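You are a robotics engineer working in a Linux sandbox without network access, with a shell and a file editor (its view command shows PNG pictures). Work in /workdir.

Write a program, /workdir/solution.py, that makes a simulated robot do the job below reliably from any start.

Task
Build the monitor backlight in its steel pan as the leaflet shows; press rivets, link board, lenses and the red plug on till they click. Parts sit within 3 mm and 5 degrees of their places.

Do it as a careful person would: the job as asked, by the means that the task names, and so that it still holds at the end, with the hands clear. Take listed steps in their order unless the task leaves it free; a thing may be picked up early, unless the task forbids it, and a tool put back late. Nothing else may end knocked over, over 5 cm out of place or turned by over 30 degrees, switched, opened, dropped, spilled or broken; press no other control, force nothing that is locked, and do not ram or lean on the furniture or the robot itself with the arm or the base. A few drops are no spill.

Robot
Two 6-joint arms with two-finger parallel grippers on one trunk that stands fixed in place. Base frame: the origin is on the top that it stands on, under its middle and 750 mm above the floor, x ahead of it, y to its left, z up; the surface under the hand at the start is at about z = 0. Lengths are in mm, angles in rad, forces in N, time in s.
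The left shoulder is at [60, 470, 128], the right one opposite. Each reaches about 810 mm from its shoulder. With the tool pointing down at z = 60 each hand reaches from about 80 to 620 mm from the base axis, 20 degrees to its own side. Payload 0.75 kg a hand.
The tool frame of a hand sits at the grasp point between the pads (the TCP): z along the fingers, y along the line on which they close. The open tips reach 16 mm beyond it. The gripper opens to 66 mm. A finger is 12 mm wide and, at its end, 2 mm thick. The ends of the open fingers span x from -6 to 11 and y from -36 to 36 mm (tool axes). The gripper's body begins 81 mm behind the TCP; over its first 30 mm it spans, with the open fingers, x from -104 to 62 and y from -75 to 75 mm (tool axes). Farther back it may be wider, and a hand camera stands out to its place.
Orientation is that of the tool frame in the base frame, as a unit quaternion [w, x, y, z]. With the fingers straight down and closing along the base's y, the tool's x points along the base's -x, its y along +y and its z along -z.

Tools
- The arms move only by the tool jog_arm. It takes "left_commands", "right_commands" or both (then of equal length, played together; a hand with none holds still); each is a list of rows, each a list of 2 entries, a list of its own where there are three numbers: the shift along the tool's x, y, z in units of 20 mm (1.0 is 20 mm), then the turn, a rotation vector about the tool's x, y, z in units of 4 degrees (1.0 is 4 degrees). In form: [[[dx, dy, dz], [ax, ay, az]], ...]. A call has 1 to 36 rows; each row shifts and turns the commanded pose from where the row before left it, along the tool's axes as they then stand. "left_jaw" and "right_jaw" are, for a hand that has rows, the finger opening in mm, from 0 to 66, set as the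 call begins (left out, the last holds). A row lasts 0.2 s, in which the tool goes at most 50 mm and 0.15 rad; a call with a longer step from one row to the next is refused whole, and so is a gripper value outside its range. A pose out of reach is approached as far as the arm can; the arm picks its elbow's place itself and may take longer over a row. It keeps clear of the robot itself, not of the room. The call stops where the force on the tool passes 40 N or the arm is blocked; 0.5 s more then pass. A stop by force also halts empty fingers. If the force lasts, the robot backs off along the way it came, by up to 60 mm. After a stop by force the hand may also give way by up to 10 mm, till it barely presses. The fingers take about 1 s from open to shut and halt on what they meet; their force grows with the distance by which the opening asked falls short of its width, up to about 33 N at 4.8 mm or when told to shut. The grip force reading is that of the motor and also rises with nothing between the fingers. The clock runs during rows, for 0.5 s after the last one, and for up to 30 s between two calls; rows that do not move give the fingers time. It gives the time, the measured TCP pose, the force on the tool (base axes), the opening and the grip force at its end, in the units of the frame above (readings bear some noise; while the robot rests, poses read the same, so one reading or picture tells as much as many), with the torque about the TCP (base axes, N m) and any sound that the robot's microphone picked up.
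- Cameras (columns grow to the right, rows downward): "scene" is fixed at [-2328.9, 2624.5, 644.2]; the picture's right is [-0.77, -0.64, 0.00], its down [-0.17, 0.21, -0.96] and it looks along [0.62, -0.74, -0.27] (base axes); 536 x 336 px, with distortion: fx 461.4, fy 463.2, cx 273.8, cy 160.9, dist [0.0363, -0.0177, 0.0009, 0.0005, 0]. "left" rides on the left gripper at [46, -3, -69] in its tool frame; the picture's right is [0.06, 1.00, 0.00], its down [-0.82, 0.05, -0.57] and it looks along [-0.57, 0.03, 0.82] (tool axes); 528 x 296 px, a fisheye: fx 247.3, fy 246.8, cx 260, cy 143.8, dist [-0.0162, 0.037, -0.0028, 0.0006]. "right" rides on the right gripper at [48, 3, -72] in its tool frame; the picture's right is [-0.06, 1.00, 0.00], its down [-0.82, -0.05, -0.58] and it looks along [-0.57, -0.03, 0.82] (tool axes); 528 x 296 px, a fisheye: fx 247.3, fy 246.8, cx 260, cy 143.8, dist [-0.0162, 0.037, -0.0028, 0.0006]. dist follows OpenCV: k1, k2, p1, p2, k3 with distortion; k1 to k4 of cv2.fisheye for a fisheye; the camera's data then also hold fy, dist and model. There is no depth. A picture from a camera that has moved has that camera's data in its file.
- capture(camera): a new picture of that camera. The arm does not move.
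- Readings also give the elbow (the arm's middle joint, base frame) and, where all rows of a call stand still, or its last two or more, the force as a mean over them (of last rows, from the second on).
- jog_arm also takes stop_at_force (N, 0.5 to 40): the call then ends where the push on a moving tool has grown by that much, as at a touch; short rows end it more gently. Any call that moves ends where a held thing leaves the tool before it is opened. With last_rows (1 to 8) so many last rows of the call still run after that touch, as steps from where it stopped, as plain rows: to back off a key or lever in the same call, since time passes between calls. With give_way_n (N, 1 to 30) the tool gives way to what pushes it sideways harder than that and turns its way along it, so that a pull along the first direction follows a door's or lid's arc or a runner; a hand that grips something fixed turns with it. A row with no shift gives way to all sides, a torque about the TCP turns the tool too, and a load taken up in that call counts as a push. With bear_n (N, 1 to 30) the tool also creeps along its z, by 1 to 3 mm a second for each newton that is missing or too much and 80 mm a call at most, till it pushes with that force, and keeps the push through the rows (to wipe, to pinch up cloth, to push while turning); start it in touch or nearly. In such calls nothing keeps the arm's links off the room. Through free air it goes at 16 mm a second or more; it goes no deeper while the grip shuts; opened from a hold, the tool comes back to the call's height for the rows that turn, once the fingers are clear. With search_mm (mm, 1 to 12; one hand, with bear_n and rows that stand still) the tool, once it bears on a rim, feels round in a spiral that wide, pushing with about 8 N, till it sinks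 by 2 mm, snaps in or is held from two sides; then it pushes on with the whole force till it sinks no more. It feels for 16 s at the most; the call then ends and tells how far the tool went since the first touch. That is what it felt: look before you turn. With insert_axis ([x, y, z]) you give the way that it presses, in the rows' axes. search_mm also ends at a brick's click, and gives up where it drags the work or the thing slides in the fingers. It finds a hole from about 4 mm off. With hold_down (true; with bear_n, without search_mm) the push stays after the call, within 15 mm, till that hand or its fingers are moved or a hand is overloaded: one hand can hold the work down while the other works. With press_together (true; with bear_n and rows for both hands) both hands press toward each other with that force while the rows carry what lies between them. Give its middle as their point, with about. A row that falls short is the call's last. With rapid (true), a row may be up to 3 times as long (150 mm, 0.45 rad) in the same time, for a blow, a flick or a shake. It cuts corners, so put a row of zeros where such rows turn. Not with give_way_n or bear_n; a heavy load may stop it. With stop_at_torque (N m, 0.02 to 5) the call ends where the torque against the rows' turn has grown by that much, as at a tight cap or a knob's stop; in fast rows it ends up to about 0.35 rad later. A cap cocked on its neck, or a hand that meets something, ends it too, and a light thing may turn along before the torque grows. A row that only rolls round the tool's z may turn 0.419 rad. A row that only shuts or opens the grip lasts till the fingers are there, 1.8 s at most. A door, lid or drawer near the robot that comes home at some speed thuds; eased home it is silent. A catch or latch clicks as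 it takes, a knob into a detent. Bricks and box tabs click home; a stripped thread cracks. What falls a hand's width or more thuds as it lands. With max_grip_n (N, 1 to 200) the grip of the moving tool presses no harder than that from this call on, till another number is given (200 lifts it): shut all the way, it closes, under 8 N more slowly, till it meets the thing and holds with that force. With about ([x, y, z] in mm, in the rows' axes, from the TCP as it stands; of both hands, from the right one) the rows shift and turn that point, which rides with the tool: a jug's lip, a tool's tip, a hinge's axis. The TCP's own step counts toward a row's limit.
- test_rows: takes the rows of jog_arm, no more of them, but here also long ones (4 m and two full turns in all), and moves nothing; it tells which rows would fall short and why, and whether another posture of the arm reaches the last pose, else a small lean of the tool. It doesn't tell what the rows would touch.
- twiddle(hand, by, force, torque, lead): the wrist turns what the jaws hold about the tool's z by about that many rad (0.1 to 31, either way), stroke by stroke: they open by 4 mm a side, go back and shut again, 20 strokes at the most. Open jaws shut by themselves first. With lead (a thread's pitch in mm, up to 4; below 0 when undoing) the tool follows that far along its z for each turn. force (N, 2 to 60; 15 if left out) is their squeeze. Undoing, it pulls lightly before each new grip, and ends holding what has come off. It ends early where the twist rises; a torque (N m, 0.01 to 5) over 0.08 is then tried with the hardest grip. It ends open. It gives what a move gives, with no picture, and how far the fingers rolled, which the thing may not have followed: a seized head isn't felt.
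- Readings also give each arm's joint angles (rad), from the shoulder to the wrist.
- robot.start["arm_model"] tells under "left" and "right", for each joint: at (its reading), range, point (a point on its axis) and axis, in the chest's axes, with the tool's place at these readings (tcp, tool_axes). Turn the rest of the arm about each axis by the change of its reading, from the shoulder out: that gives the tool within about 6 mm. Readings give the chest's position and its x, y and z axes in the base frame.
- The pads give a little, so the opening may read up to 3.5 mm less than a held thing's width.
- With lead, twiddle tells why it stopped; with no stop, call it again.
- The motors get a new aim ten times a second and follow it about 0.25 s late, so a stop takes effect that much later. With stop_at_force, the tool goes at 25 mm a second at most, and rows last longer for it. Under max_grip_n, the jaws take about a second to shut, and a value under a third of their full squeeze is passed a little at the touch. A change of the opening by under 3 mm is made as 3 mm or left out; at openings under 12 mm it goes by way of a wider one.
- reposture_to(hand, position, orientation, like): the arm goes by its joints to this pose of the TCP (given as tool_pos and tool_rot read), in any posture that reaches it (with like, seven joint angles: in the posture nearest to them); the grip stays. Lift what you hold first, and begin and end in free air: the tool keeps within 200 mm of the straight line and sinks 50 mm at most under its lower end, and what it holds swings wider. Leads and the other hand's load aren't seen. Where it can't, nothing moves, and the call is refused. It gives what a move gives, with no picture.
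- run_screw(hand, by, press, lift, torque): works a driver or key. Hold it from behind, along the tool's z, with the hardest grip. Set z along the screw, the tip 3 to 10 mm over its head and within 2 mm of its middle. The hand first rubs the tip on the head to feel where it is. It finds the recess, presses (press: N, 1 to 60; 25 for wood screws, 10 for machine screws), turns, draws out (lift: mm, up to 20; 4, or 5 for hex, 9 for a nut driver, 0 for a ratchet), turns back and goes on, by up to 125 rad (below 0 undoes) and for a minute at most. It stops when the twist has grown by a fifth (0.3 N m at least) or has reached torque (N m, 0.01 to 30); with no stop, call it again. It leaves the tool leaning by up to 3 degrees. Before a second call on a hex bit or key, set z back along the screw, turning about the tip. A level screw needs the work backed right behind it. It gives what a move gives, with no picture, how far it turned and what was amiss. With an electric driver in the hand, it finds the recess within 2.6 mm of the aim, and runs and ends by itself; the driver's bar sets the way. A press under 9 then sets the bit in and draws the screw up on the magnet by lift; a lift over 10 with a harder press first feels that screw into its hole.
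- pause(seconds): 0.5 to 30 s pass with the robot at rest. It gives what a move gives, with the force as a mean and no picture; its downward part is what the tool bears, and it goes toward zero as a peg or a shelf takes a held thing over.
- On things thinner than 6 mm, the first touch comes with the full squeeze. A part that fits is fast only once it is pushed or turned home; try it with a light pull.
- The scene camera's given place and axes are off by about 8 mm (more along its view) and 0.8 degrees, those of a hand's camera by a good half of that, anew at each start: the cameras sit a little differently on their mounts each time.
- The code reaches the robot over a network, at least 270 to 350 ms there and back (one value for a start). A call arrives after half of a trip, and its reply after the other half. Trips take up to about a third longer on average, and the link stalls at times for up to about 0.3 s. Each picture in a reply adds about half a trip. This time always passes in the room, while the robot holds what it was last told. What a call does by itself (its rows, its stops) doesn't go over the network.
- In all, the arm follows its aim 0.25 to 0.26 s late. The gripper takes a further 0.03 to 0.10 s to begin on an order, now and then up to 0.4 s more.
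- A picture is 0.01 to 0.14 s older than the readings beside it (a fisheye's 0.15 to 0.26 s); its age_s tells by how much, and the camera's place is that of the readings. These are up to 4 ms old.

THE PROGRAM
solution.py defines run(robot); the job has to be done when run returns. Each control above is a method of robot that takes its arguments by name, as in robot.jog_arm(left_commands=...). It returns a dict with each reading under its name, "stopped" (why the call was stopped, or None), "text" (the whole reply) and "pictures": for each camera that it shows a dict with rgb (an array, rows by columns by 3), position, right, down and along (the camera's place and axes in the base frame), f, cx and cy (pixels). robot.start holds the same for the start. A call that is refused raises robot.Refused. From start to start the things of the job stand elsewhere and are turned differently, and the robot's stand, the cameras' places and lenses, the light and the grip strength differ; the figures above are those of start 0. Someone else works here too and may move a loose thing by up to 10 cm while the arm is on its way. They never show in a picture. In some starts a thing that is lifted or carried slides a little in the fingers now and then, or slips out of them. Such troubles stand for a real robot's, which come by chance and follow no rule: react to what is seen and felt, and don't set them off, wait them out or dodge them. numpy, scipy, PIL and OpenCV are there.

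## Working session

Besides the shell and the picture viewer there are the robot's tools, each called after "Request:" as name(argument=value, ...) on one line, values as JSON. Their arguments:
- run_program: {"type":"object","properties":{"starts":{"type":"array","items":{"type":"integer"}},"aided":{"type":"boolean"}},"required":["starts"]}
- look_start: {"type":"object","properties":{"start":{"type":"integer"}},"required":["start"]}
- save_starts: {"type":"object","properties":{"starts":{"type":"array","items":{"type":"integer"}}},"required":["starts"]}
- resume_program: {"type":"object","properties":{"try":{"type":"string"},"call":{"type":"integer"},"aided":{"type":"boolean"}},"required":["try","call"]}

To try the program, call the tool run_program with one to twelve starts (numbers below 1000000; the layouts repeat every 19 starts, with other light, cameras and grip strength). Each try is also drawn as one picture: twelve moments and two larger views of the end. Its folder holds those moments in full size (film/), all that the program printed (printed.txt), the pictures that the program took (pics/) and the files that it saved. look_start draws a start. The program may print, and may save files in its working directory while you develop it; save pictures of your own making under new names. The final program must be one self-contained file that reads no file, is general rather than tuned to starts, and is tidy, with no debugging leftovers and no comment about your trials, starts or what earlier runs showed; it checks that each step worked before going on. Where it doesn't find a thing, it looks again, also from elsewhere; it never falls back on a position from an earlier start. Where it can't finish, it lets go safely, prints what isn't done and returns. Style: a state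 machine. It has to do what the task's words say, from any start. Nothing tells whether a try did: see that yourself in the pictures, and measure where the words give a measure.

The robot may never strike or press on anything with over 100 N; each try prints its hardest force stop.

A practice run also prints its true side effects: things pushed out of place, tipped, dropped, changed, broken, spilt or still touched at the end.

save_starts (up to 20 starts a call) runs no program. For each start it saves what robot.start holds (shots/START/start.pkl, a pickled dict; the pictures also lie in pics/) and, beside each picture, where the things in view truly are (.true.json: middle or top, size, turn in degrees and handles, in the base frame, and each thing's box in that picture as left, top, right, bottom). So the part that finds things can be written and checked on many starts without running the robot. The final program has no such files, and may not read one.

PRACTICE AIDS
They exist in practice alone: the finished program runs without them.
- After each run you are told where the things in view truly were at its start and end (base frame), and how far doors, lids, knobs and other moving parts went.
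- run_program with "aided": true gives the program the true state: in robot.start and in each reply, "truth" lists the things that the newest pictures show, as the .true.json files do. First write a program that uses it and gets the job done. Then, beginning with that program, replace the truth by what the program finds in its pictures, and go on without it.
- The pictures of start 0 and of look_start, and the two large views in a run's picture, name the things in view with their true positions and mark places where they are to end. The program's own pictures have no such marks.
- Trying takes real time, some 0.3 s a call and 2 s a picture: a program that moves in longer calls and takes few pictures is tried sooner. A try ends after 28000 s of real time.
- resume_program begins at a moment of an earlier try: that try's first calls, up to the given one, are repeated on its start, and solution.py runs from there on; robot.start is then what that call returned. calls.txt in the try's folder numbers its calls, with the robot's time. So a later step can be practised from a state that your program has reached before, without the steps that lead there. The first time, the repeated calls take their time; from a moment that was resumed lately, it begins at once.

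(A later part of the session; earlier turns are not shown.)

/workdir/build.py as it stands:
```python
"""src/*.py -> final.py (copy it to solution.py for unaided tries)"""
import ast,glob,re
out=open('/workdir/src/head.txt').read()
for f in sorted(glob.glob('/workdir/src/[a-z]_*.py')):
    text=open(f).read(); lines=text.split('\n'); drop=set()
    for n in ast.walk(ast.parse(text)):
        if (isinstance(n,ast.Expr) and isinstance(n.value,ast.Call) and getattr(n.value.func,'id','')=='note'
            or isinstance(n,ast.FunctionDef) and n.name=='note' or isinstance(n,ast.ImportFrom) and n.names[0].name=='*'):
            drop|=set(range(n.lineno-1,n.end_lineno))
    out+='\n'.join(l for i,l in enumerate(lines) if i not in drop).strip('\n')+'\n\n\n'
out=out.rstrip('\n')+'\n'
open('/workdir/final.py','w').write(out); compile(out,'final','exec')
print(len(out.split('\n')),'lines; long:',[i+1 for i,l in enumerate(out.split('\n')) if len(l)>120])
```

```bash
cd /workdir && ls && diff final.py /tmp/final_038.py && echo same && wc -l final.py solution.py && python3 build.py && diff final.py /tmp/final_038.py && echo same2
```

```text
__pycache__
bak
base.py
build.py
crop.py
dev.py
e1.py
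e2.py
e3.py
e4.py
e5.py
e6.py
ed.py
exp.py
final.py
fing.pkl
fing2.pkl
geo.py
kit1.pkl
lay.py
lg.sh
mont.py
p1.py
p2.py
pics
pl.sh
runs
sheet.py
shots
solution.py
src
start0
stub.py
t1.py
t10.py
t100.py
t101.py
t102.py
t103.py
t104.py
t105.py
t106.py
t107.py
t108.py
t109.py
t11.py
t110.py
t111.py
t112.py
t113.py
t114.py
t115.py
t116.py
t117.py
t118.py
t119.py
t12.py
t120.py
t121.py
t122.py
t123.py
t124.py
t125.py
t126.py
t127.py
t128.py
t129.py
t13.py
t130.py
t131.py
t132.py
t133.py
t134.py
t135.py
t136.py
t137.py
t138.py
t139.py
t14.py
t15.py
t16.py
t17.py
t18.py
t19.py
t2.py
t20.py
t21.py
t22.py
t3.py
t30.py
t31.py
t32.py
t33.py
t34.py
t35.py
t36.py
t37.py
t38.py
t39.py
t4.py
t40.py
t41.py
t42.py
t43.py
t44.py
t45.py
t46.py
t47.py
t48.py
t49.py
t5.py
t50.py
t51.py
t52.py
t53.py
t54.py
t55.py
t56.py
t57.py
t58.py
t59.py
t6.py
t60.py
t61.py
t62.py
t63.py
t64.py
t65.py
t66.py
t7.py
t70.py
t71.py
t72.py
t73.py
t74.py
t75.py
t76.py
t77.py
t78.py
t79.py
t8.py
t80.py
t81.py
t82.py
t83.py
t84.py
t9.py
t90.py
t91.py
t92.py
t93.py
t94.py
t95.py
t96.py
t97.py
t98.py
t99.py
tr.py
v
same
  2442 final.py
  2397 solution.py
  4839 total
2443 lines; long: []
same2
```

```bash
cd /workdir && cp final.py solution.py && cp final.py bak/final_038.py && python3 -c "import ast;ast.parse(open('solution.py').read());print('ok')" && grep -n "open(\|truth\|pickle\|import " solution.py | head -20
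```

```text
ok
7:import copy
8:from enum import Enum, auto
10:import cv2
11:import numpy as np
12:from scipy.optimize import least_squares
13:from scipy.sparse import coo_matrix
14:from scipy.sparse.csgraph import connected_components
15:from scipy.spatial import ConvexHull
16:from scipy.spatial.transform import Rotation
```

Request:
run_program(starts=[76000,76022,76049,76058,76080,76101,76121,76141,76162,76184,76205,76225])

```text
start 76000: the program ran to its end; ended at 1284 s after 666 calls; force stops 0; side effects: none; picture: runs/039_start76000/film.png
truly, at the start (base frame, mm): white light bar middle [378.0, 180.0, 19.0], turned 0.0 degrees; white light bar middle [378.0, 245.0, 19.0], turned 0.0 degrees; round lens middle [474.0, 29.0, 12.0], turned 139.0 degrees; round lens middle [411.0, -237.0, 12.0], turned 120.0 degrees; round lens middle [395.0, -331.0, 9.0], turned 1.0 degrees; black push rivet middle [428.0, -146.0, 13.0], turned -64.0 degrees; round lens middle [518.0, -159.0, 12.0], turned 158.0 degrees; round lens middle [481.0, -331.0, 9.0], turned 111.0 degrees; round lens middle [544.0, -315.0, 9.0], turned 24.0 degrees; black push rivet middle [358.0, -255.0, 17.0], turned -90.0 degrees; green link board middle [296.0, -285.0, 15.0], turned 90.0 degrees; red power plug middle [430.0, 135.0, 13.0], turned -62.0 degrees; steel backlight pan middle [378.0, -5.0, 17.0], turned -90.0 degrees; black kit board middle [378.0, -5.0, 8.0], turned -90.0 degrees; red power lead middle [438.0, 108.0, 29.0]; leaflet middle [646.0, -5.0, 133.0], turned -90.0 degrees
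truly, at the end (base frame, mm): white light bar middle [411.0, -6.0, 19.0], turned -90.0 degrees; white light bar middle [344.0, -6.0, 19.0], turned -90.0 degrees; round lens middle [411.0, 40.0, 23.0], turned 101.0 degrees; round lens middle [344.0, 40.0, 23.0], turned 138.0 degrees; round lens middle [344.0, -64.0, 23.0], turned 135.0 degrees; black push rivet middle [344.0, -94.0, 19.0], turned -6.0 degrees; round lens middle [411.0, -12.0, 23.0], turned 163.0 degrees; round lens middle [411.0, -64.0, 23.0], turned 168.0 degrees; round lens middle [344.0, -12.0, 23.0], turned 162.0 degrees; black push rivet middle [412.0, -94.0, 19.0], turned -133.0 degrees; green link board middle [377.0, 86.0, 27.0], turned -90.0 degrees; red power plug middle [378.0, 86.0, 38.0], turned -89.0 degrees; yellow cloth middle [404.0, 422.0, 22.0], its own corners [[294.0, 391.0, 1.0], [418.0, 385.0, 1.0], [448.0, 502.0, 1.0], [375.0, 368.0, 22.0]], 18% lying open; red power lead middle [430.0, 72.0, 46.0]; coils carton middle [308.0, 434.0, -194.0], turned -91.0 degrees; black kit board middle [378.0, -5.0, 8.0], turned -90.0 degrees
The backlight is built.

start 76022: the program ran to its end; ended at 1282 s after 665 calls; force stops 0; side effects: none; picture: runs/039_start76022/film.png
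truly, at the start (base frame, mm): white light bar middle [278.0, 180.0, 19.0], turned 0.0 degrees; white light bar middle [278.0, 245.0, 19.0], turned 0.0 degrees; round lens middle [266.0, -162.0, 12.0], turned -116.0 degrees; round lens middle [432.0, -334.0, 5.0], turned -144.0 degrees; round lens middle [410.0, -292.0, 12.0], turned -54.0 degrees; black push rivet middle [409.0, 79.0, 13.0], turned -54.0 degrees; round lens middle [305.0, -158.0, 12.0], turned 61.0 degrees; round lens middle [424.0, -236.0, 12.0], turned -62.0 degrees; round lens middle [308.0, -242.0, 12.0], turned -15.0 degrees; black push rivet middle [236.0, -383.0, 6.0], turned 86.0 degrees; green link board middle [190.0, -288.0, 15.0], turned 163.0 degrees; red power plug middle [272.0, 54.0, 16.0], turned 6.0 degrees; red power lead middle [329.0, 68.0, 37.0]; steel backlight pan middle [278.0, -5.0, 17.0], turned -90.0 degrees; black kit board middle [278.0, -5.0, 8.0], turned -90.0 degrees; leaflet middle [546.0, -5.0, 133.0], turned -90.0 degrees
truly, at the end (base frame, mm): white light bar middle [312.0, -4.0, 19.0], turned -90.0 degrees; white light bar middle [244.0, -5.0, 19.0], turned -90.0 degrees; round lens middle [312.0, -62.0, 23.0], turned -77.0 degrees; round lens middle [244.0, -63.0, 23.0], turned -8.0 degrees; round lens middle [312.0, -10.0, 23.0], turned -27.0 degrees; black push rivet middle [244.0, -93.0, 19.0], turned 68.0 degrees; round lens middle [311.0, 42.0, 23.0], turned 79.0 degrees; round lens middle [244.0, 41.0, 23.0], turned -32.0 degrees; round lens middle [244.0, -11.0, 23.0], turned -2.0 degrees; black push rivet middle [312.0, -92.0, 19.0], turned -1.0 degrees; green link board middle [278.0, 88.0, 27.0], turned -90.0 degrees; red power plug middle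 [278.0, 88.0, 38.0], turned -89.0 degrees; yellow cloth middle [304.0, 422.0, 22.0], its own corners [[194.0, 391.0, 1.0], [318.0, 385.0, 1.0], [348.0, 502.0, 1.0], [275.0, 368.0, 22.0]], 18% lying open; red power lead middle [341.0, 65.0, 45.0]; bezel clips carton middle [588.0, 345.0, 21.0], turned -96.0 degrees; hinges carton middle [578.0, 465.0, 26.0], turned -93.0 degrees
truly, parts that move: spares box lid turns from 90 (shut) to 0 (open) degrees: -0 at the start, -0 to -0 on the way, -0 at the end; spares box lid flap turns from 90 (shut) to 0 (open) degrees: 0 at the start, 0 to 0 on the way, 0 at the end
The backlight is built.

start 76049: the program ran to its end; ended at 1446 s after 766 calls; force stops 4, the hardest at 41 N; side effects: none; picture: runs/039_start76049/film.png
truly, at the start (base frame, mm): white light bar middle [328.0, 180.0, 19.0], turned 0.0 degrees; white light bar middle [328.0, 245.0, 19.0], turned 0.0 degrees; round lens middle [379.0, -308.0, 12.0], turned -54.0 degrees; round lens middle [454.0, -285.0, 12.0], turned -63.0 degrees; black push rivet middle [437.0, 43.0, 13.0], turned -59.0 degrees; round lens middle [391.0, -211.0, 12.0], turned -126.0 degrees; round lens middle [497.0, -326.0, 5.0], turned 125.0 degrees; round lens middle [343.0, -273.0, 12.0], turned 28.0 degrees; black push rivet middle [271.0, -261.0, 13.0], turned 14.0 degrees; green link board middle [231.0, -336.0, 12.0], turned 135.0 degrees; red power plug middle [383.0, 134.0, 13.0], turned 105.0 degrees; steel backlight pan middle [328.0, -5.0, 17.0], turned -90.0 degrees; black kit board middle [328.0, -5.0, 8.0], turned -90.0 degrees; red power lead middle [423.0, 87.0, 16.0]; leaflet middle [596.0, -5.0, 133.0], turned -90.0 degrees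; feet carton middle [638.0, -435.0, 25.0], turned -83.0 degrees
truly, at the end (base frame, mm): white light bar middle [293.0, -4.0, 19.0], turned -90.0 degrees; white light bar middle [361.0, -4.0, 19.0], turned -90.0 degrees; round lens middle [361.0, 42.0, 23.0], turned 25.0 degrees; round lens middle [293.0, -62.0, 23.0], turned -13.0 degrees; round lens middle [293.0, -10.0, 23.0], turned -26.0 degrees; black push rivet middle [293.0, -93.0, 19.0], turned -158.0 degrees; round lens middle [293.0, 42.0, 23.0], turned -106.0 degrees; round lens middle [361.0, -10.0, 23.0], turned 10.0 degrees; green link board middle [328.0, 87.0, 27.0], turned -90.0 degrees; red power plug middle [327.0, 87.0, 38.0], turned -89.0 degrees; yellow cloth middle [354.0, 422.0, 22.0], its own corners [[244.0, 391.0, 1.0], [367.0, 385.0, 1.0], [398.0, 503.0, 1.0], [325.0, 368.0, 22.0]], 18% lying open; red power lead middle [381.0, 79.0, 46.0]; black kit board middle [328.0, -5.0, 8.0], turned -90.0 degrees; steel backlight pan middle [327.0, -5.0, 17.0], turned -90.0 degrees; feet carton middle [638.0, -435.0, 25.0], turned -83.0 degrees; bezel clips carton middle [638.0, 345.0, 21.0], turned -96.0 degrees
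Grasp was interrupted: stopped in row 1 (right hand): the force on the tool passed its limit at 40 N (the readings are from after the stop); the commanded pose is now the measured one
Grasp was interrupted: stopped in row 4 (right hand): the force on the tool passed its limit at 41 N (the readings are from after the stop); the commanded pose is now the measured one
Grasp was interrupted: stopped in row 4 (right hand): the force on the tool passed its limit at 40 N (the readings are from after the stop); the commanded pose is now the measured one
Grasp was interrupted: stopped in row 4 (right hand): the force on the tool passed its limit at 41 N (the readings are from after the stop); the commanded pose is now the measured one
The backlight is built.

start 76058: the program ran to its end; ended at 1258 s after 665 calls; force stops 0; side effects: none; picture: runs/039_start76058/film.png
truly, at the start (base frame, mm): white light bar middle [328.0, 230.0, 19.0], turned 0.0 degrees; white light bar middle [328.0, 295.0, 19.0], turned 0.0 degrees; round lens middle [286.0, -125.0, 12.0], turned -83.0 degrees; round lens middle [429.0, -213.0, 12.0], turned 165.0 degrees; round lens middle [362.0, -284.0, 5.0], turned 62.0 degrees; black push rivet middle [407.0, -139.0, 13.0], turned -56.0 degrees; round lens middle [457.0, 119.0, 12.0], turned -137.0 degrees; round lens middle [456.0, -263.0, 12.0], turned 61.0 degrees; round lens middle [334.0, -244.0, 12.0], turned 25.0 degrees; black push rivet middle [312.0, -294.0, 6.0], turned -92.0 degrees; green link board middle [238.0, -180.0, 15.0], turned 0.0 degrees; red power plug middle [381.0, 187.0, 13.0], turned 153.0 degrees; steel backlight pan middle [328.0, 45.0, 17.0], turned -90.0 degrees; red power lead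 middle [427.0, 145.0, 16.0]; black kit board middle [328.0, 45.0, 8.0], turned -90.0 degrees; leaflet middle [596.0, 45.0, 133.0], turned -90.0 degrees
truly, at the end (base frame, mm): white light bar middle [294.0, 44.0, 19.0], turned -90.0 degrees; white light bar middle [361.0, 44.0, 19.0], turned -90.0 degrees; round lens middle [361.0, 38.0, 23.0], turned 168.0 degrees; round lens middle [294.0, -14.0, 23.0], turned 42.0 degrees; black push rivet middle [293.0, -44.0, 19.0], turned -28.0 degrees; round lens middle [362.0, 90.0, 23.0], turned -143.0 degrees; round lens middle [294.0, 38.0, 23.0], turned 113.0 degrees; round lens middle [294.0, 90.0, 23.0], turned 14.0 degrees; green link board middle [327.0, 136.0, 27.0], turned 90.0 degrees; red power plug middle [327.0, 137.0, 38.0], turned -90.0 degrees; yellow cloth middle [354.0, 472.0, 22.0], its own corners [[244.0, 441.0, 1.0], [367.0, 435.0, 1.0], [398.0, 553.0, 1.0], [325.0, 418.0, 22.0]], 18% lying open; red power lead middle [394.0, 136.0, 41.0]; steel backlight pan middle [327.0, 44.0, 17.0], turned -90.0 degrees; black kit board middle [328.0, 45.0, 8.0], turned -90.0 degrees; coils carton middle [258.0, 484.0, -194.0], turned -91.0 degrees; sockets carton middle [378.0, 484.0, -196.0], turned -95.0 degrees
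The backlight is built.

start 76080: the program ran to its end; ended at 914 s after 498 calls; force stops 0; side effects: none; picture: runs/039_start76080/film.png
truly, at the start (base frame, mm): white light bar middle [328.0, 230.0, 19.0], turned 0.0 degrees; white light bar middle [328.0, 295.0, 19.0], turned 0.0 degrees; round lens middle [427.0, -30.0, 12.0], turned 31.0 degrees; round lens middle [377.0, -269.0, 12.0], turned -170.0 degrees; round lens middle [451.0, -269.0, 12.0], turned 82.0 degrees; black push rivet middle [427.0, -62.0, 13.0], turned -22.0 degrees; round lens middle [429.0, 91.0, 12.0], turned 119.0 degrees; round lens middle [338.0, -244.0, 12.0], turned 62.0 degrees; round lens middle [400.0, -232.0, 12.0], turned -11.0 degrees; black push rivet middle [215.0, -307.0, 6.0], turned -143.0 degrees; green link board middle [238.0, -180.0, 15.0], turned 0.0 degrees; red power plug middle [380.0, 187.0, 13.0], turned -121.0 degrees; red power lead middle [426.0, 150.0, 16.0]; steel backlight pan middle [328.0, 45.0, 17.0], turned -90.0 degrees; black kit board middle [328.0, 45.0, 8.0], turned -90.0 degrees; leaflet middle [596.0, 45.0, 133.0], turned -90.0 degrees
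truly, at the end (base frame, mm): white light bar middle [293.0, 45.0, 19.0], turned -90.0 degrees; white light bar middle [362.0, 44.0, 19.0], turned -90.0 degrees; round lens middle [362.0, 38.0, 23.0], turned 57.0 degrees; round lens middle [293.0, 39.0, 23.0], turned -137.0 degrees; round lens middle [362.0, -14.0, 23.0], turned 121.0 degrees; round lens middle [362.0, 90.0, 23.0], turned 105.0 degrees; round lens middle [293.0, 91.0, 23.0], turned 59.0 degrees; black push rivet middle [361.0, -43.0, 19.0], turned -132.0 degrees; green link board middle [328.0, 137.0, 27.0], turned -90.0 degrees; red power plug middle [328.0, 137.0, 38.0], turned -89.0 degrees; yellow cloth middle [354.0, 472.0, 22.0], its own corners [[244.0, 441.0, 1.0], [367.0, 435.0, 1.0], [398.0, 553.0, 1.0], [325.0, 418.0, 22.0]], 18% lying open; red power lead middle [395.0, 137.0, 39.0]; steel backlight pan middle [328.0, 45.0, 17.0], turned -90.0 degrees; black kit board middle [328.0, 45.0, 8.0], turned -90.0 degrees; coils carton middle [258.0, 484.0, -194.0], turned -91.0 degrees; bezel clips carton middle [638.0, 395.0, 21.0], turned -96.0 degrees
truly, parts that move: spares box lid turns from 90 (shut) to 0 (open) degrees: -0 at the start, -0 to -0 on the way, -0 at the end; spares box right lid wing turns from 90 (shut) to 0 (open) degrees: 0 at the start, 0 to 0 on the way, 0 at the end
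The backlight is built.

start 76101: the program ran to its end; ended at 1050 s after 586 calls; force stops 0; side effects: none; picture: runs/039_start76101/film.png
truly, at the start (base frame, mm): white light bar middle [328.0, 230.0, 19.0], turned 0.0 degrees; white light bar middle [328.0, 295.0, 19.0], turned 0.0 degrees; round lens middle [498.0, -280.0, 5.0], turned 124.0 degrees; round lens middle [329.0, -179.0, 12.0], turned -29.0 degrees; black push rivet middle [451.0, -156.0, 13.0], turned -80.0 degrees; round lens middle [468.0, -83.0, 12.0], turned -170.0 degrees; round lens middle [334.0, -267.0, 12.0], turned 141.0 degrees; round lens middle [433.0, -269.0, 12.0], turned 180.0 degrees; black push rivet middle [273.0, -176.0, 13.0], turned 25.0 degrees; green link board middle [261.0, -262.0, 15.0], turned -35.0 degrees; red power plug middle [453.0, 121.0, 13.0], turned -30.0 degrees; steel backlight pan middle [328.0, 45.0, 17.0], turned -90.0 degrees; black kit board middle [328.0, 45.0, 8.0], turned -90.0 degrees; red power lead middle [426.0, 151.0, 14.0]; leaflet middle [596.0, 45.0, 133.0], turned -90.0 degrees; yellow cloth middle [354.0, 472.0, 22.0], its own corners [[244.0, 441.0, 1.0], [368.0, 435.0, 1.0], [398.0, 552.0, 1.0], [325.0, 418.0, 22.0]], 18% lying open
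truly, at the end (base frame, mm): white light bar middle [293.0, 45.0, 19.0], turned -90.0 degrees; white light bar middle [361.0, 44.0, 19.0], turned -90.0 degrees; round lens middle [293.0, 39.0, 23.0], turned -40.0 degrees; round lens middle [293.0, -13.0, 23.0], turned 157.0 degrees; round lens middle [361.0, 38.0, 23.0], turned -54.0 degrees; black push rivet middle [293.0, -43.0, 19.0], turned 150.0 degrees; round lens middle [361.0, 90.0, 23.0], turned 124.0 degrees; round lens middle [293.0, 91.0, 23.0], turned -167.0 degrees; black push rivet middle [361.0, -43.0, 19.0], turned -44.0 degrees; green link board middle [328.0, 137.0, 27.0], turned -90.0 degrees; red power plug middle [328.0, 137.0, 38.0], turned -91.0 degrees; yellow cloth middle [354.0, 472.0, 22.0], its own corners [[244.0, 441.0, 1.0], [368.0, 435.0, 1.0], [398.0, 552.0, 1.0], [325.0, 418.0, 22.0]], 18% lying open; red power lead middle [377.0, 145.0, 36.0]; steel backlight pan middle [328.0, 45.0, 17.0], turned -90.0 degrees; black kit board middle [328.0, 45.0, 8.0], turned -90.0 degrees; coils carton middle [258.0, 484.0, -194.0], turned -91.0 degrees
The backlight is built.

start 76121: the program ran to its end; ended at 800 s after 417 calls; force stops 0; side effects: none; picture: runs/039_start76121/film.png
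truly, at the start (base frame, mm): white light bar middle [328.0, 230.0, 19.0], turned 0.0 degrees; white light bar middle [328.0, 295.0, 19.0], turned 0.0 degrees; round lens middle [429.0, -91.0, 12.0], turned 40.0 degrees; round lens middle [351.0, -282.0, 9.0], turned 153.0 degrees; round lens middle [422.0, -252.0, 12.0], turned 85.0 degrees; round lens middle [417.0, 187.0, 12.0], turned 96.0 degrees; round lens middle [462.0, -177.0, 12.0], turned 142.0 degrees; round lens middle [345.0, -215.0, 12.0], turned -13.0 degrees; black push rivet middle [240.0, -283.0, 6.0], turned 170.0 degrees; green link board middle [238.0, -180.0, 15.0], turned 0.0 degrees; red power plug middle [429.0, 59.0, 13.0], turned 9.0 degrees; red power lead middle [430.0, 109.0, 23.0]; steel backlight pan middle [328.0, 45.0, 17.0], turned -90.0 degrees; black kit board middle [328.0, 45.0, 8.0], turned -90.0 degrees; leaflet middle [601.0, 30.0, 133.0], turned -89.0 degrees; feet carton middle [638.0, -385.0, 25.0], turned -83.0 degrees
truly, at the end (base frame, mm): white light bar middle [361.0, 45.0, 19.0], turned -90.0 degrees; white light bar middle [294.0, 45.0, 19.0], turned -90.0 degrees; round lens middle [429.0, -91.0, 12.0], turned 40.0 degrees; round lens middle [351.0, -282.0, 9.0], turned 153.0 degrees; round lens middle [422.0, -252.0, 12.0], turned 85.0 degrees; round lens middle [417.0, 187.0, 12.0], turned 96.0 degrees; round lens middle [462.0, -177.0, 12.0], turned 142.0 degrees; round lens middle [345.0, -215.0, 12.0], turned -13.0 degrees; black push rivet middle [143.0, -398.0, 6.0], turned 23.0 degrees; green link board middle [238.0, -180.0, 15.0], turned 0.0 degrees; red power plug middle [429.0, 59.0, 13.0], turned 8.0 degrees; yellow cloth middle [354.0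, 472.0, 22.0], its own corners [[244.0, 441.0, 1.0], [368.0, 435.0, 1.0], [398.0, 552.0, 1.0], [325.0, 418.0, 22.0]], 18% lying open; red power lead middle [430.0, 109.0, 23.0]; steel backlight pan middle [328.0, 45.0, 17.0], turned -90.0 degrees; black kit board middle [328.0, 45.0, 8.0], turned -90.0 degrees; coils carton middle [258.0, 484.0, -194.0], turned -91.0 degrees
Lay was interrupted: stopped in row 6 (right hand): the held thing left the tool; the commanded pose is now the measured one
Not done: rivet, link board, lens, lens, lens, lens, lens, lens, plug.

start 76141: the program ran to its end; ended at 1074 s after 564 calls; force stops 0; side effects: none; picture: runs/039_start76141/film.png
truly, at the start (base frame, mm): white light bar middle [278.0, 230.0, 19.0], turned 0.0 degrees; white light bar middle [278.0, 295.0, 19.0], turned 0.0 degrees; round lens middle [372.0, 32.0, 12.0], turned -113.0 degrees; round lens middle [403.0, -282.0, 9.0], turned 163.0 degrees; round lens middle [443.0, -254.0, 9.0], turned 138.0 degrees; black push rivet middle [385.0, -32.0, 13.0], turned -27.0 degrees; round lens middle [421.0, -7.0, 12.0], turned 52.0 degrees; round lens middle [413.0, -207.0, 12.0], turned -13.0 degrees; round lens middle [305.0, -245.0, 12.0], turned 163.0 degrees; black push rivet middle [263.0, -231.0, 13.0], turned -77.0 degrees; green link board middle [232.0, -175.0, 15.0], turned -93.0 degrees; red power plug middle [329.0, 187.0, 13.0], turned -10.0 degrees; red power lead middle [370.0, 160.0, 19.0]; steel backlight pan middle [278.0, 45.0, 17.0], turned -90.0 degrees; black kit board middle [278.0, 45.0, 8.0], turned -90.0 degrees; leaflet middle [546.0, 45.0, 133.0], turned -90.0 degrees
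truly, at the end (base frame, mm): white light bar middle [243.0, 45.0, 19.0], turned -90.0 degrees; white light bar middle [311.0, 45.0, 19.0], turned -90.0 degrees; round lens middle [243.0, 39.0, 23.0], turned -171.0 degrees; round lens middle [243.0, -13.0, 23.0], turned 135.0 degrees; round lens middle [311.0, -13.0, 23.0], turned -71.0 degrees; round lens middle [311.0, 91.0, 23.0], turned 49.0 degrees; round lens middle [311.0, 39.0, 23.0], turned 5.0 degrees; round lens middle [243.0, 91.0, 23.0], turned 179.0 degrees; black push rivet middle [243.0, -43.0, 19.0], turned 111.0 degrees; green link board middle [277.0, 137.0, 27.0], turned 90.0 degrees; red power plug middle [277.0, 137.0, 38.0], turned -89.0 degrees; yellow cloth middle [304.0, 472.0, 22.0], its own corners [[194.0, 441.0, 1.0], [318.0, 435.0, 1.0], [348.0, 552.0, 1.0], [275.0, 418.0, 22.0]], 18% lying open; red power lead middle [344.0, 134.0, 42.0]; steel backlight pan middle [277.0, 45.0, 17.0], turned -90.0 degrees; black kit board middle [278.0, 45.0, 8.0], turned -90.0 degrees; feet carton middle [588.0, -385.0, 25.0], turned -83.0 degrees
The backlight is built.

start 76162: the program ran to its end; ended at 1199 s after 670 calls; force stops 0; side effects: none; picture: runs/039_start76162/film.png
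truly, at the start (base frame, mm): white light bar middle [328.0, 230.0, 19.0], turned 0.0 degrees; white light bar middle [328.0, 295.0, 19.0], turned 0.0 degrees; round lens middle [328.0, -259.0, 12.0], turned 15.0 degrees; round lens middle [357.0, -182.0, 12.0], turned -35.0 degrees; black push rivet middle [467.0, -153.0, 13.0], turned 47.0 degrees; round lens middle [432.0, 11.0, 12.0], turned 52.0 degrees; round lens middle [349.0, -221.0, 12.0], turned -4.0 degrees; round lens middle [366.0, -284.0, 5.0], turned -75.0 degrees; black push rivet middle [242.0, -186.0, 13.0], turned -33.0 degrees; green link board middle [216.0, -284.0, 13.0], turned -149.0 degrees; red power plug middle [378.0, 187.0, 13.0], turned -6.0 degrees; steel backlight pan middle [328.0, 45.0, 17.0], turned -90.0 degrees; red power lead middle [417.0, 164.0, 20.0]; black kit board middle [328.0, 45.0, 8.0], turned -90.0 degrees; leaflet middle [596.0, 45.0, 133.0], turned -90.0 degrees; feet carton middle [638.0, -385.0, 25.0], turned -83.0 degrees
truly, at the end (base frame, mm): white light bar middle [293.0, 45.0, 19.0], turned -90.0 degrees; white light bar middle [361.0, 45.0, 19.0], turned -90.0 degrees; round lens middle [361.0, 39.0, 23.0], turned 66.0 degrees; round lens middle [293.0, 91.0, 23.0], turned 23.0 degrees; black push rivet middle [293.0, -44.0, 19.0], turned 132.0 degrees; round lens middle [361.0, 91.0, 23.0], turned 58.0 degrees; round lens middle [293.0, 39.0, 23.0], turned 23.0 degrees; round lens middle [293.0, -13.0, 23.0], turned -92.0 degrees; green link board middle [327.0, 136.0, 27.0], turned 90.0 degrees; red power plug middle [327.0, 136.0, 38.0], turned -90.0 degrees; yellow cloth middle [354.0, 472.0, 22.0], its own corners [[244.0, 441.0, 1.0],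 [368.0, 435.0, 1.0], [398.0, 552.0, 1.0], [325.0, 418.0, 22.0]], 18% lying open; red power lead middle [393.0, 129.0, 46.0]; steel backlight pan middle [327.0, 44.0, 17.0], turned -90.0 degrees; black kit board middle [328.0, 45.0, 8.0], turned -90.0 degrees; coils carton middle [258.0, 484.0, -194.0], turned -91.0 degrees; sockets carton middle [378.0, 484.0, -196.0], turned -95.0 degrees
The backlight is built.

start 76184: the program ran to its end; ended at 1030 s after 572 calls; force stops 0; side effects: none; picture: runs/039_start76184/film.png
truly, at the start (base frame, mm): white light bar middle [328.0, 230.0, 19.0], turned 0.0 degrees; white light bar middle [328.0, 295.0, 19.0], turned 0.0 degrees; round lens middle [428.0, 51.0, 12.0], turned 137.0 degrees; round lens middle [395.0, -213.0, 12.0], turned -4.0 degrees; round lens middle [399.0, -267.0, 12.0], turned 150.0 degrees; black push rivet middle [427.0, -63.0, 13.0], turned -3.0 degrees; round lens middle [311.0, -135.0, 12.0], turned -116.0 degrees; round lens middle [467.0, -245.0, 12.0], turned -12.0 degrees; round lens middle [341.0, -223.0, 12.0], turned -180.0 degrees; black push rivet middle [257.0, -294.0, 6.0], turned 88.0 degrees; green link board middle [271.0, -205.0, 15.0], turned -173.0 degrees; red power plug middle [377.0, 185.0, 13.0], turned 10.0 degrees; steel backlight pan middle [328.0, 45.0, 17.0], turned -90.0 degrees; red power lead middle [407.0, 168.0, 20.0]; black kit board middle [328.0, 45.0, 8.0], turned -90.0 degrees; leaflet middle [596.0, 45.0, 133.0], turned -90.0 degrees
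truly, at the end (base frame, mm): white light bar middle [362.0, 45.0, 19.0], turned -90.0 degrees; white light bar middle [294.0, 45.0, 19.0], turned -90.0 degrees; round lens middle [294.0, -13.0, 23.0], turned 85.0 degrees; round lens middle [294.0, 39.0, 23.0], turned 30.0 degrees; round lens middle [294.0, 91.0, 23.0], turned -129.0 degrees; black push rivet middle [294.0, -43.0, 19.0], turned -167.0 degrees; round lens middle [363.0, 91.0, 23.0], turned -143.0 degrees; round lens middle [362.0, 39.0, 23.0], turned -157.0 degrees; green link board middle [328.0, 137.0, 27.0], turned 90.0 degrees; red power plug middle [328.0, 137.0, 38.0], turned -90.0 degrees; yellow cloth middle [354.0, 472.0, 22.0], its own corners [[244.0, 441.0, 1.0], [368.0, 435.0, 1.0], [398.0, 552.0, 1.0], [325.0, 418.0, 22.0]], 18% lying open; red power lead middle [393.0, 139.0, 40.0]; steel backlight pan middle [328.0, 45.0, 17.0], turned -90.0 degrees; black kit board middle [328.0, 45.0, 8.0], turned -90.0 degrees; bezel clips carton middle [638.0, 395.0, 21.0], turned -96.0 degrees; feet carton middle [638.0, -385.0, 25.0], turned -83.0 degrees
The backlight is built.

start 76205: the program ran to its end; ended at 1284 s after 691 calls; force stops 0; side effects: none; picture: runs/039_start76205/film.png
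truly, at the start (base frame, mm): white light bar middle [328.0, 230.0, 19.0], turned 0.0 degrees; white light bar middle [328.0, 295.0, 19.0], turned 0.0 degrees; round lens middle [468.0, 147.0, 12.0], turned -100.0 degrees; round lens middle [486.0, -218.0, 12.0], turned 42.0 degrees; round lens middle [344.0, -301.0, 5.0], turned -106.0 degrees; black push rivet middle [469.0, -73.0, 13.0], turned 13.0 degrees; round lens middle [320.0, -128.0, 12.0], turned 139.0 degrees; round lens middle [351.0, -183.0, 12.0], turned 93.0 degrees; round lens middle [497.0, -280.0, 5.0], turned -17.0 degrees; black push rivet middle [257.0, -231.0, 13.0], turned -12.0 degrees; green link board middle [307.0, -284.0, 12.0], turned -3.0 degrees; red power plug middle [423.0, 17.0, 14.0], turned -39.0 degrees; red power lead middle [425.0, 80.0, 27.0]; steel backlight pan middle [328.0, 45.0, 17.0], turned -90.0 degrees; black kit board middle [328.0, 45.0, 8.0], turned -90.0 degrees; leaflet middle [599.0, 65.0, 133.0], turned -90.0 degrees
truly, at the end (base frame, mm): white light bar middle [362.0, 45.0, 19.0], turned -90.0 degrees; white light bar middle [294.0, 46.0, 19.0], turned -90.0 degrees; round lens middle [294.0, 92.0, 23.0], turned 74.0 degrees; round lens middle [294.0, -12.0, 23.0], turned -41.0 degrees; black push rivet middle [294.0, -43.0, 19.0], turned 106.0 degrees; round lens middle [362.0, 91.0, 23.0], turned 106.0 degrees; round lens middle [294.0, 40.0, 23.0], turned 105.0 degrees; round lens middle [362.0, 39.0, 23.0], turned 49.0 degrees; green link board middle [328.0, 137.0, 27.0], turned -90.0 degrees; red power plug middle [328.0, 137.0, 38.0], turned -90.0 degrees; yellow cloth middle [354.0, 472.0, 22.0], its own corners [[244.0, 441.0, 1.0],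 [368.0, 435.0, 1.0], [398.0, 552.0, 1.0], [325.0, 418.0, 22.0]], 18% lying open; red power lead middle [389.0, 112.0, 36.0]; steel backlight pan middle [328.0, 45.0, 17.0], turned -90.0 degrees; black kit board middle [328.0, 45.0, 8.0], turned -90.0 degrees; coils carton middle [258.0, 484.0, -194.0], turned -91.0 degrees; sockets carton middle [378.0, 484.0, -196.0], turned -95.0 degrees
The backlight is built.

start 76225: the program ran to its end; ended at 1270 s after 674 calls; force stops 0; side effects: none; picture: runs/039_start76225/film.png
truly, at the start (base frame, mm): white light bar middle [328.0, 230.0, 19.0], turned 0.0 degrees; white light bar middle [328.0, 295.0, 19.0], turned 0.0 degrees; round lens middle [455.0, 84.0, 12.0], turned 102.0 degrees; round lens middle [365.0, -281.0, 9.0], turned 22.0 degrees; round lens middle [482.0, -241.0, 12.0], turned 169.0 degrees; round lens middle [421.0, 69.0, 12.0], turned 95.0 degrees; round lens middle [399.0, -239.0, 12.0], turned -72.0 degrees; round lens middle [467.0, -207.0, 12.0], turned -84.0 degrees; black push rivet middle [321.0, -350.0, 6.0], turned -44.0 degrees; green link board middle [257.0, -168.0, 15.0], turned -155.0 degrees; red power plug middle [443.0, 121.0, 13.0], turned 26.0 degrees; red power lead middle [414.0, 138.0, 23.0]; steel backlight pan middle [328.0, 45.0, 17.0], turned -90.0 degrees; black kit board middle [328.0, 45.0, 8.0], turned -90.0 degrees; leaflet middle [596.0, 45.0, 133.0], turned -90.0 degrees; yellow cloth middle [354.0, 472.0, 22.0], its own corners [[244.0, 441.0, 1.0], [368.0, 435.0, 1.0], [398.0, 552.0, 1.0], [325.0, 418.0, 22.0]], 18% lying open
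truly, at the end (base frame, mm): white light bar middle [362.0, 44.0, 19.0], turned -90.0 degrees; white light bar middle [294.0, 45.0, 19.0], turned -90.0 degrees; round lens middle [362.0, 90.0, 23.0], turned 120.0 degrees; round lens middle [362.0, 38.0, 23.0], turned -150.0 degrees; round lens middle [294.0, -13.0, 23.0], turned 21.0 degrees; round lens middle [294.0, 39.0, 23.0], turned -42.0 degrees; round lens middle [294.0, 91.0, 23.0], turned -73.0 degrees; black push rivet middle [294.0, -43.0, 19.0], turned -24.0 degrees; green link board middle [329.0, 137.0, 27.0], turned -90.0 degrees; red power plug middle [328.0, 137.0, 38.0], turned -90.0 degrees; yellow cloth middle [354.0, 472.0, 22.0], its own corners [[244.0, 441.0, 1.0], [368.0, 435.0, 1.0], [398.0, 552.0, 1.0], [325.0, 418.0, 22.0]], 18% lying open; red power lead middle [391.0, 140.0, 38.0]; steel backlight pan middle [328.0, 45.0, 17.0], turned -90.0 degrees; black kit board middle [328.0, 45.0, 8.0], turned -90.0 degrees; coils carton middle [258.0, 484.0, -194.0], turned -91.0 degrees; sockets carton middle [378.0, 484.0, -196.0], turned -95.0 degrees
The backlight is built.
```

```bash
cd /workdir && cat runs/039_start76121/printed.txt | head -20; ls runs/039_start76121 | head; wc -l runs/039_start76121/calls.txt; grep -n "left the tool" runs/039_start76121/calls.txt | cut -c1-200; grep -n "passed its limit" runs/039_start76049/calls.txt | cut -c1-250; cat t116.py; cat sheet.py
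```

```text
Lay was interrupted: stopped in row 6 (right hand): the held thing left the tool; the commanded pose is now the measured one
Not done: rivet, link board, lens, lens, lens, lens, lens, lens, plug.
calls.txt
film
film.png
pics
printed.txt
solution.py
417 runs/039_start76121/calls.txt
import sys
from dev import *
WHERE[0]=f'/workdir/runs/{sys.argv[1]}_start{sys.argv[2]}'; R=replies(WHERE[0])
for n,nm,k,r in R:
    if int(sys.argv[3])<=n<=int(sys.argv[4]):
        s='left' if any(a.startswith('left') for a in k) or k.get('hand')=='left' else 'right'
        print(n,nm,[a for a in k if 'jaw' in a],r.get('heard'),r.get('stopped'),r[s+'_tool_pos'] if s+'_tool_pos' in r else '',r.get(s+'_wrist_force'),r.get(s+'_grip_width'))
"""sheet.py RUN START from to [cols] [scale] [step]: contact sheet of a try's pictures"""
import sys,glob,cv2,numpy as np,os
d=f'/workdir/runs/{sys.argv[1]}_start{sys.argv[2]}/pics'; a,b=int(sys.argv[3]),int(sys.argv[4]); cols=int(sys.argv[5]) if len(sys.argv)>5 else 4; sc=float(sys.argv[6]) if len(sys.argv)>6 else .75; step=int(sys.argv[7]) if len(sys.argv)>7 else 1
fs=sorted((int(os.path.basename(f).split('_')[0]),f) for f in glob.glob(d+'/*.png') if 'scene' not in f); ims=[]
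for n,f in [e for e in fs if a<=e[0]<=b][::step]:
    im=cv2.imread(f)[:,70:450]; im=cv2.resize((255*(im/255.)**.75).astype(np.uint8),None,fx=sc,fy=sc,interpolation=cv2.INTER_AREA); cv2.putText(im,os.path.basename(f)[:-4][:6],(3,14),0,.5,(0,255,255),1); ims.append(im)
while len(ims)%cols: ims.append(ims[0]*0)
cv2.imwrite('/workdir/v/a.png',np.vstack([np.hstack(ims[i:i+cols]) for i in range(0,len(ims),cols)])); print(len(ims))
```

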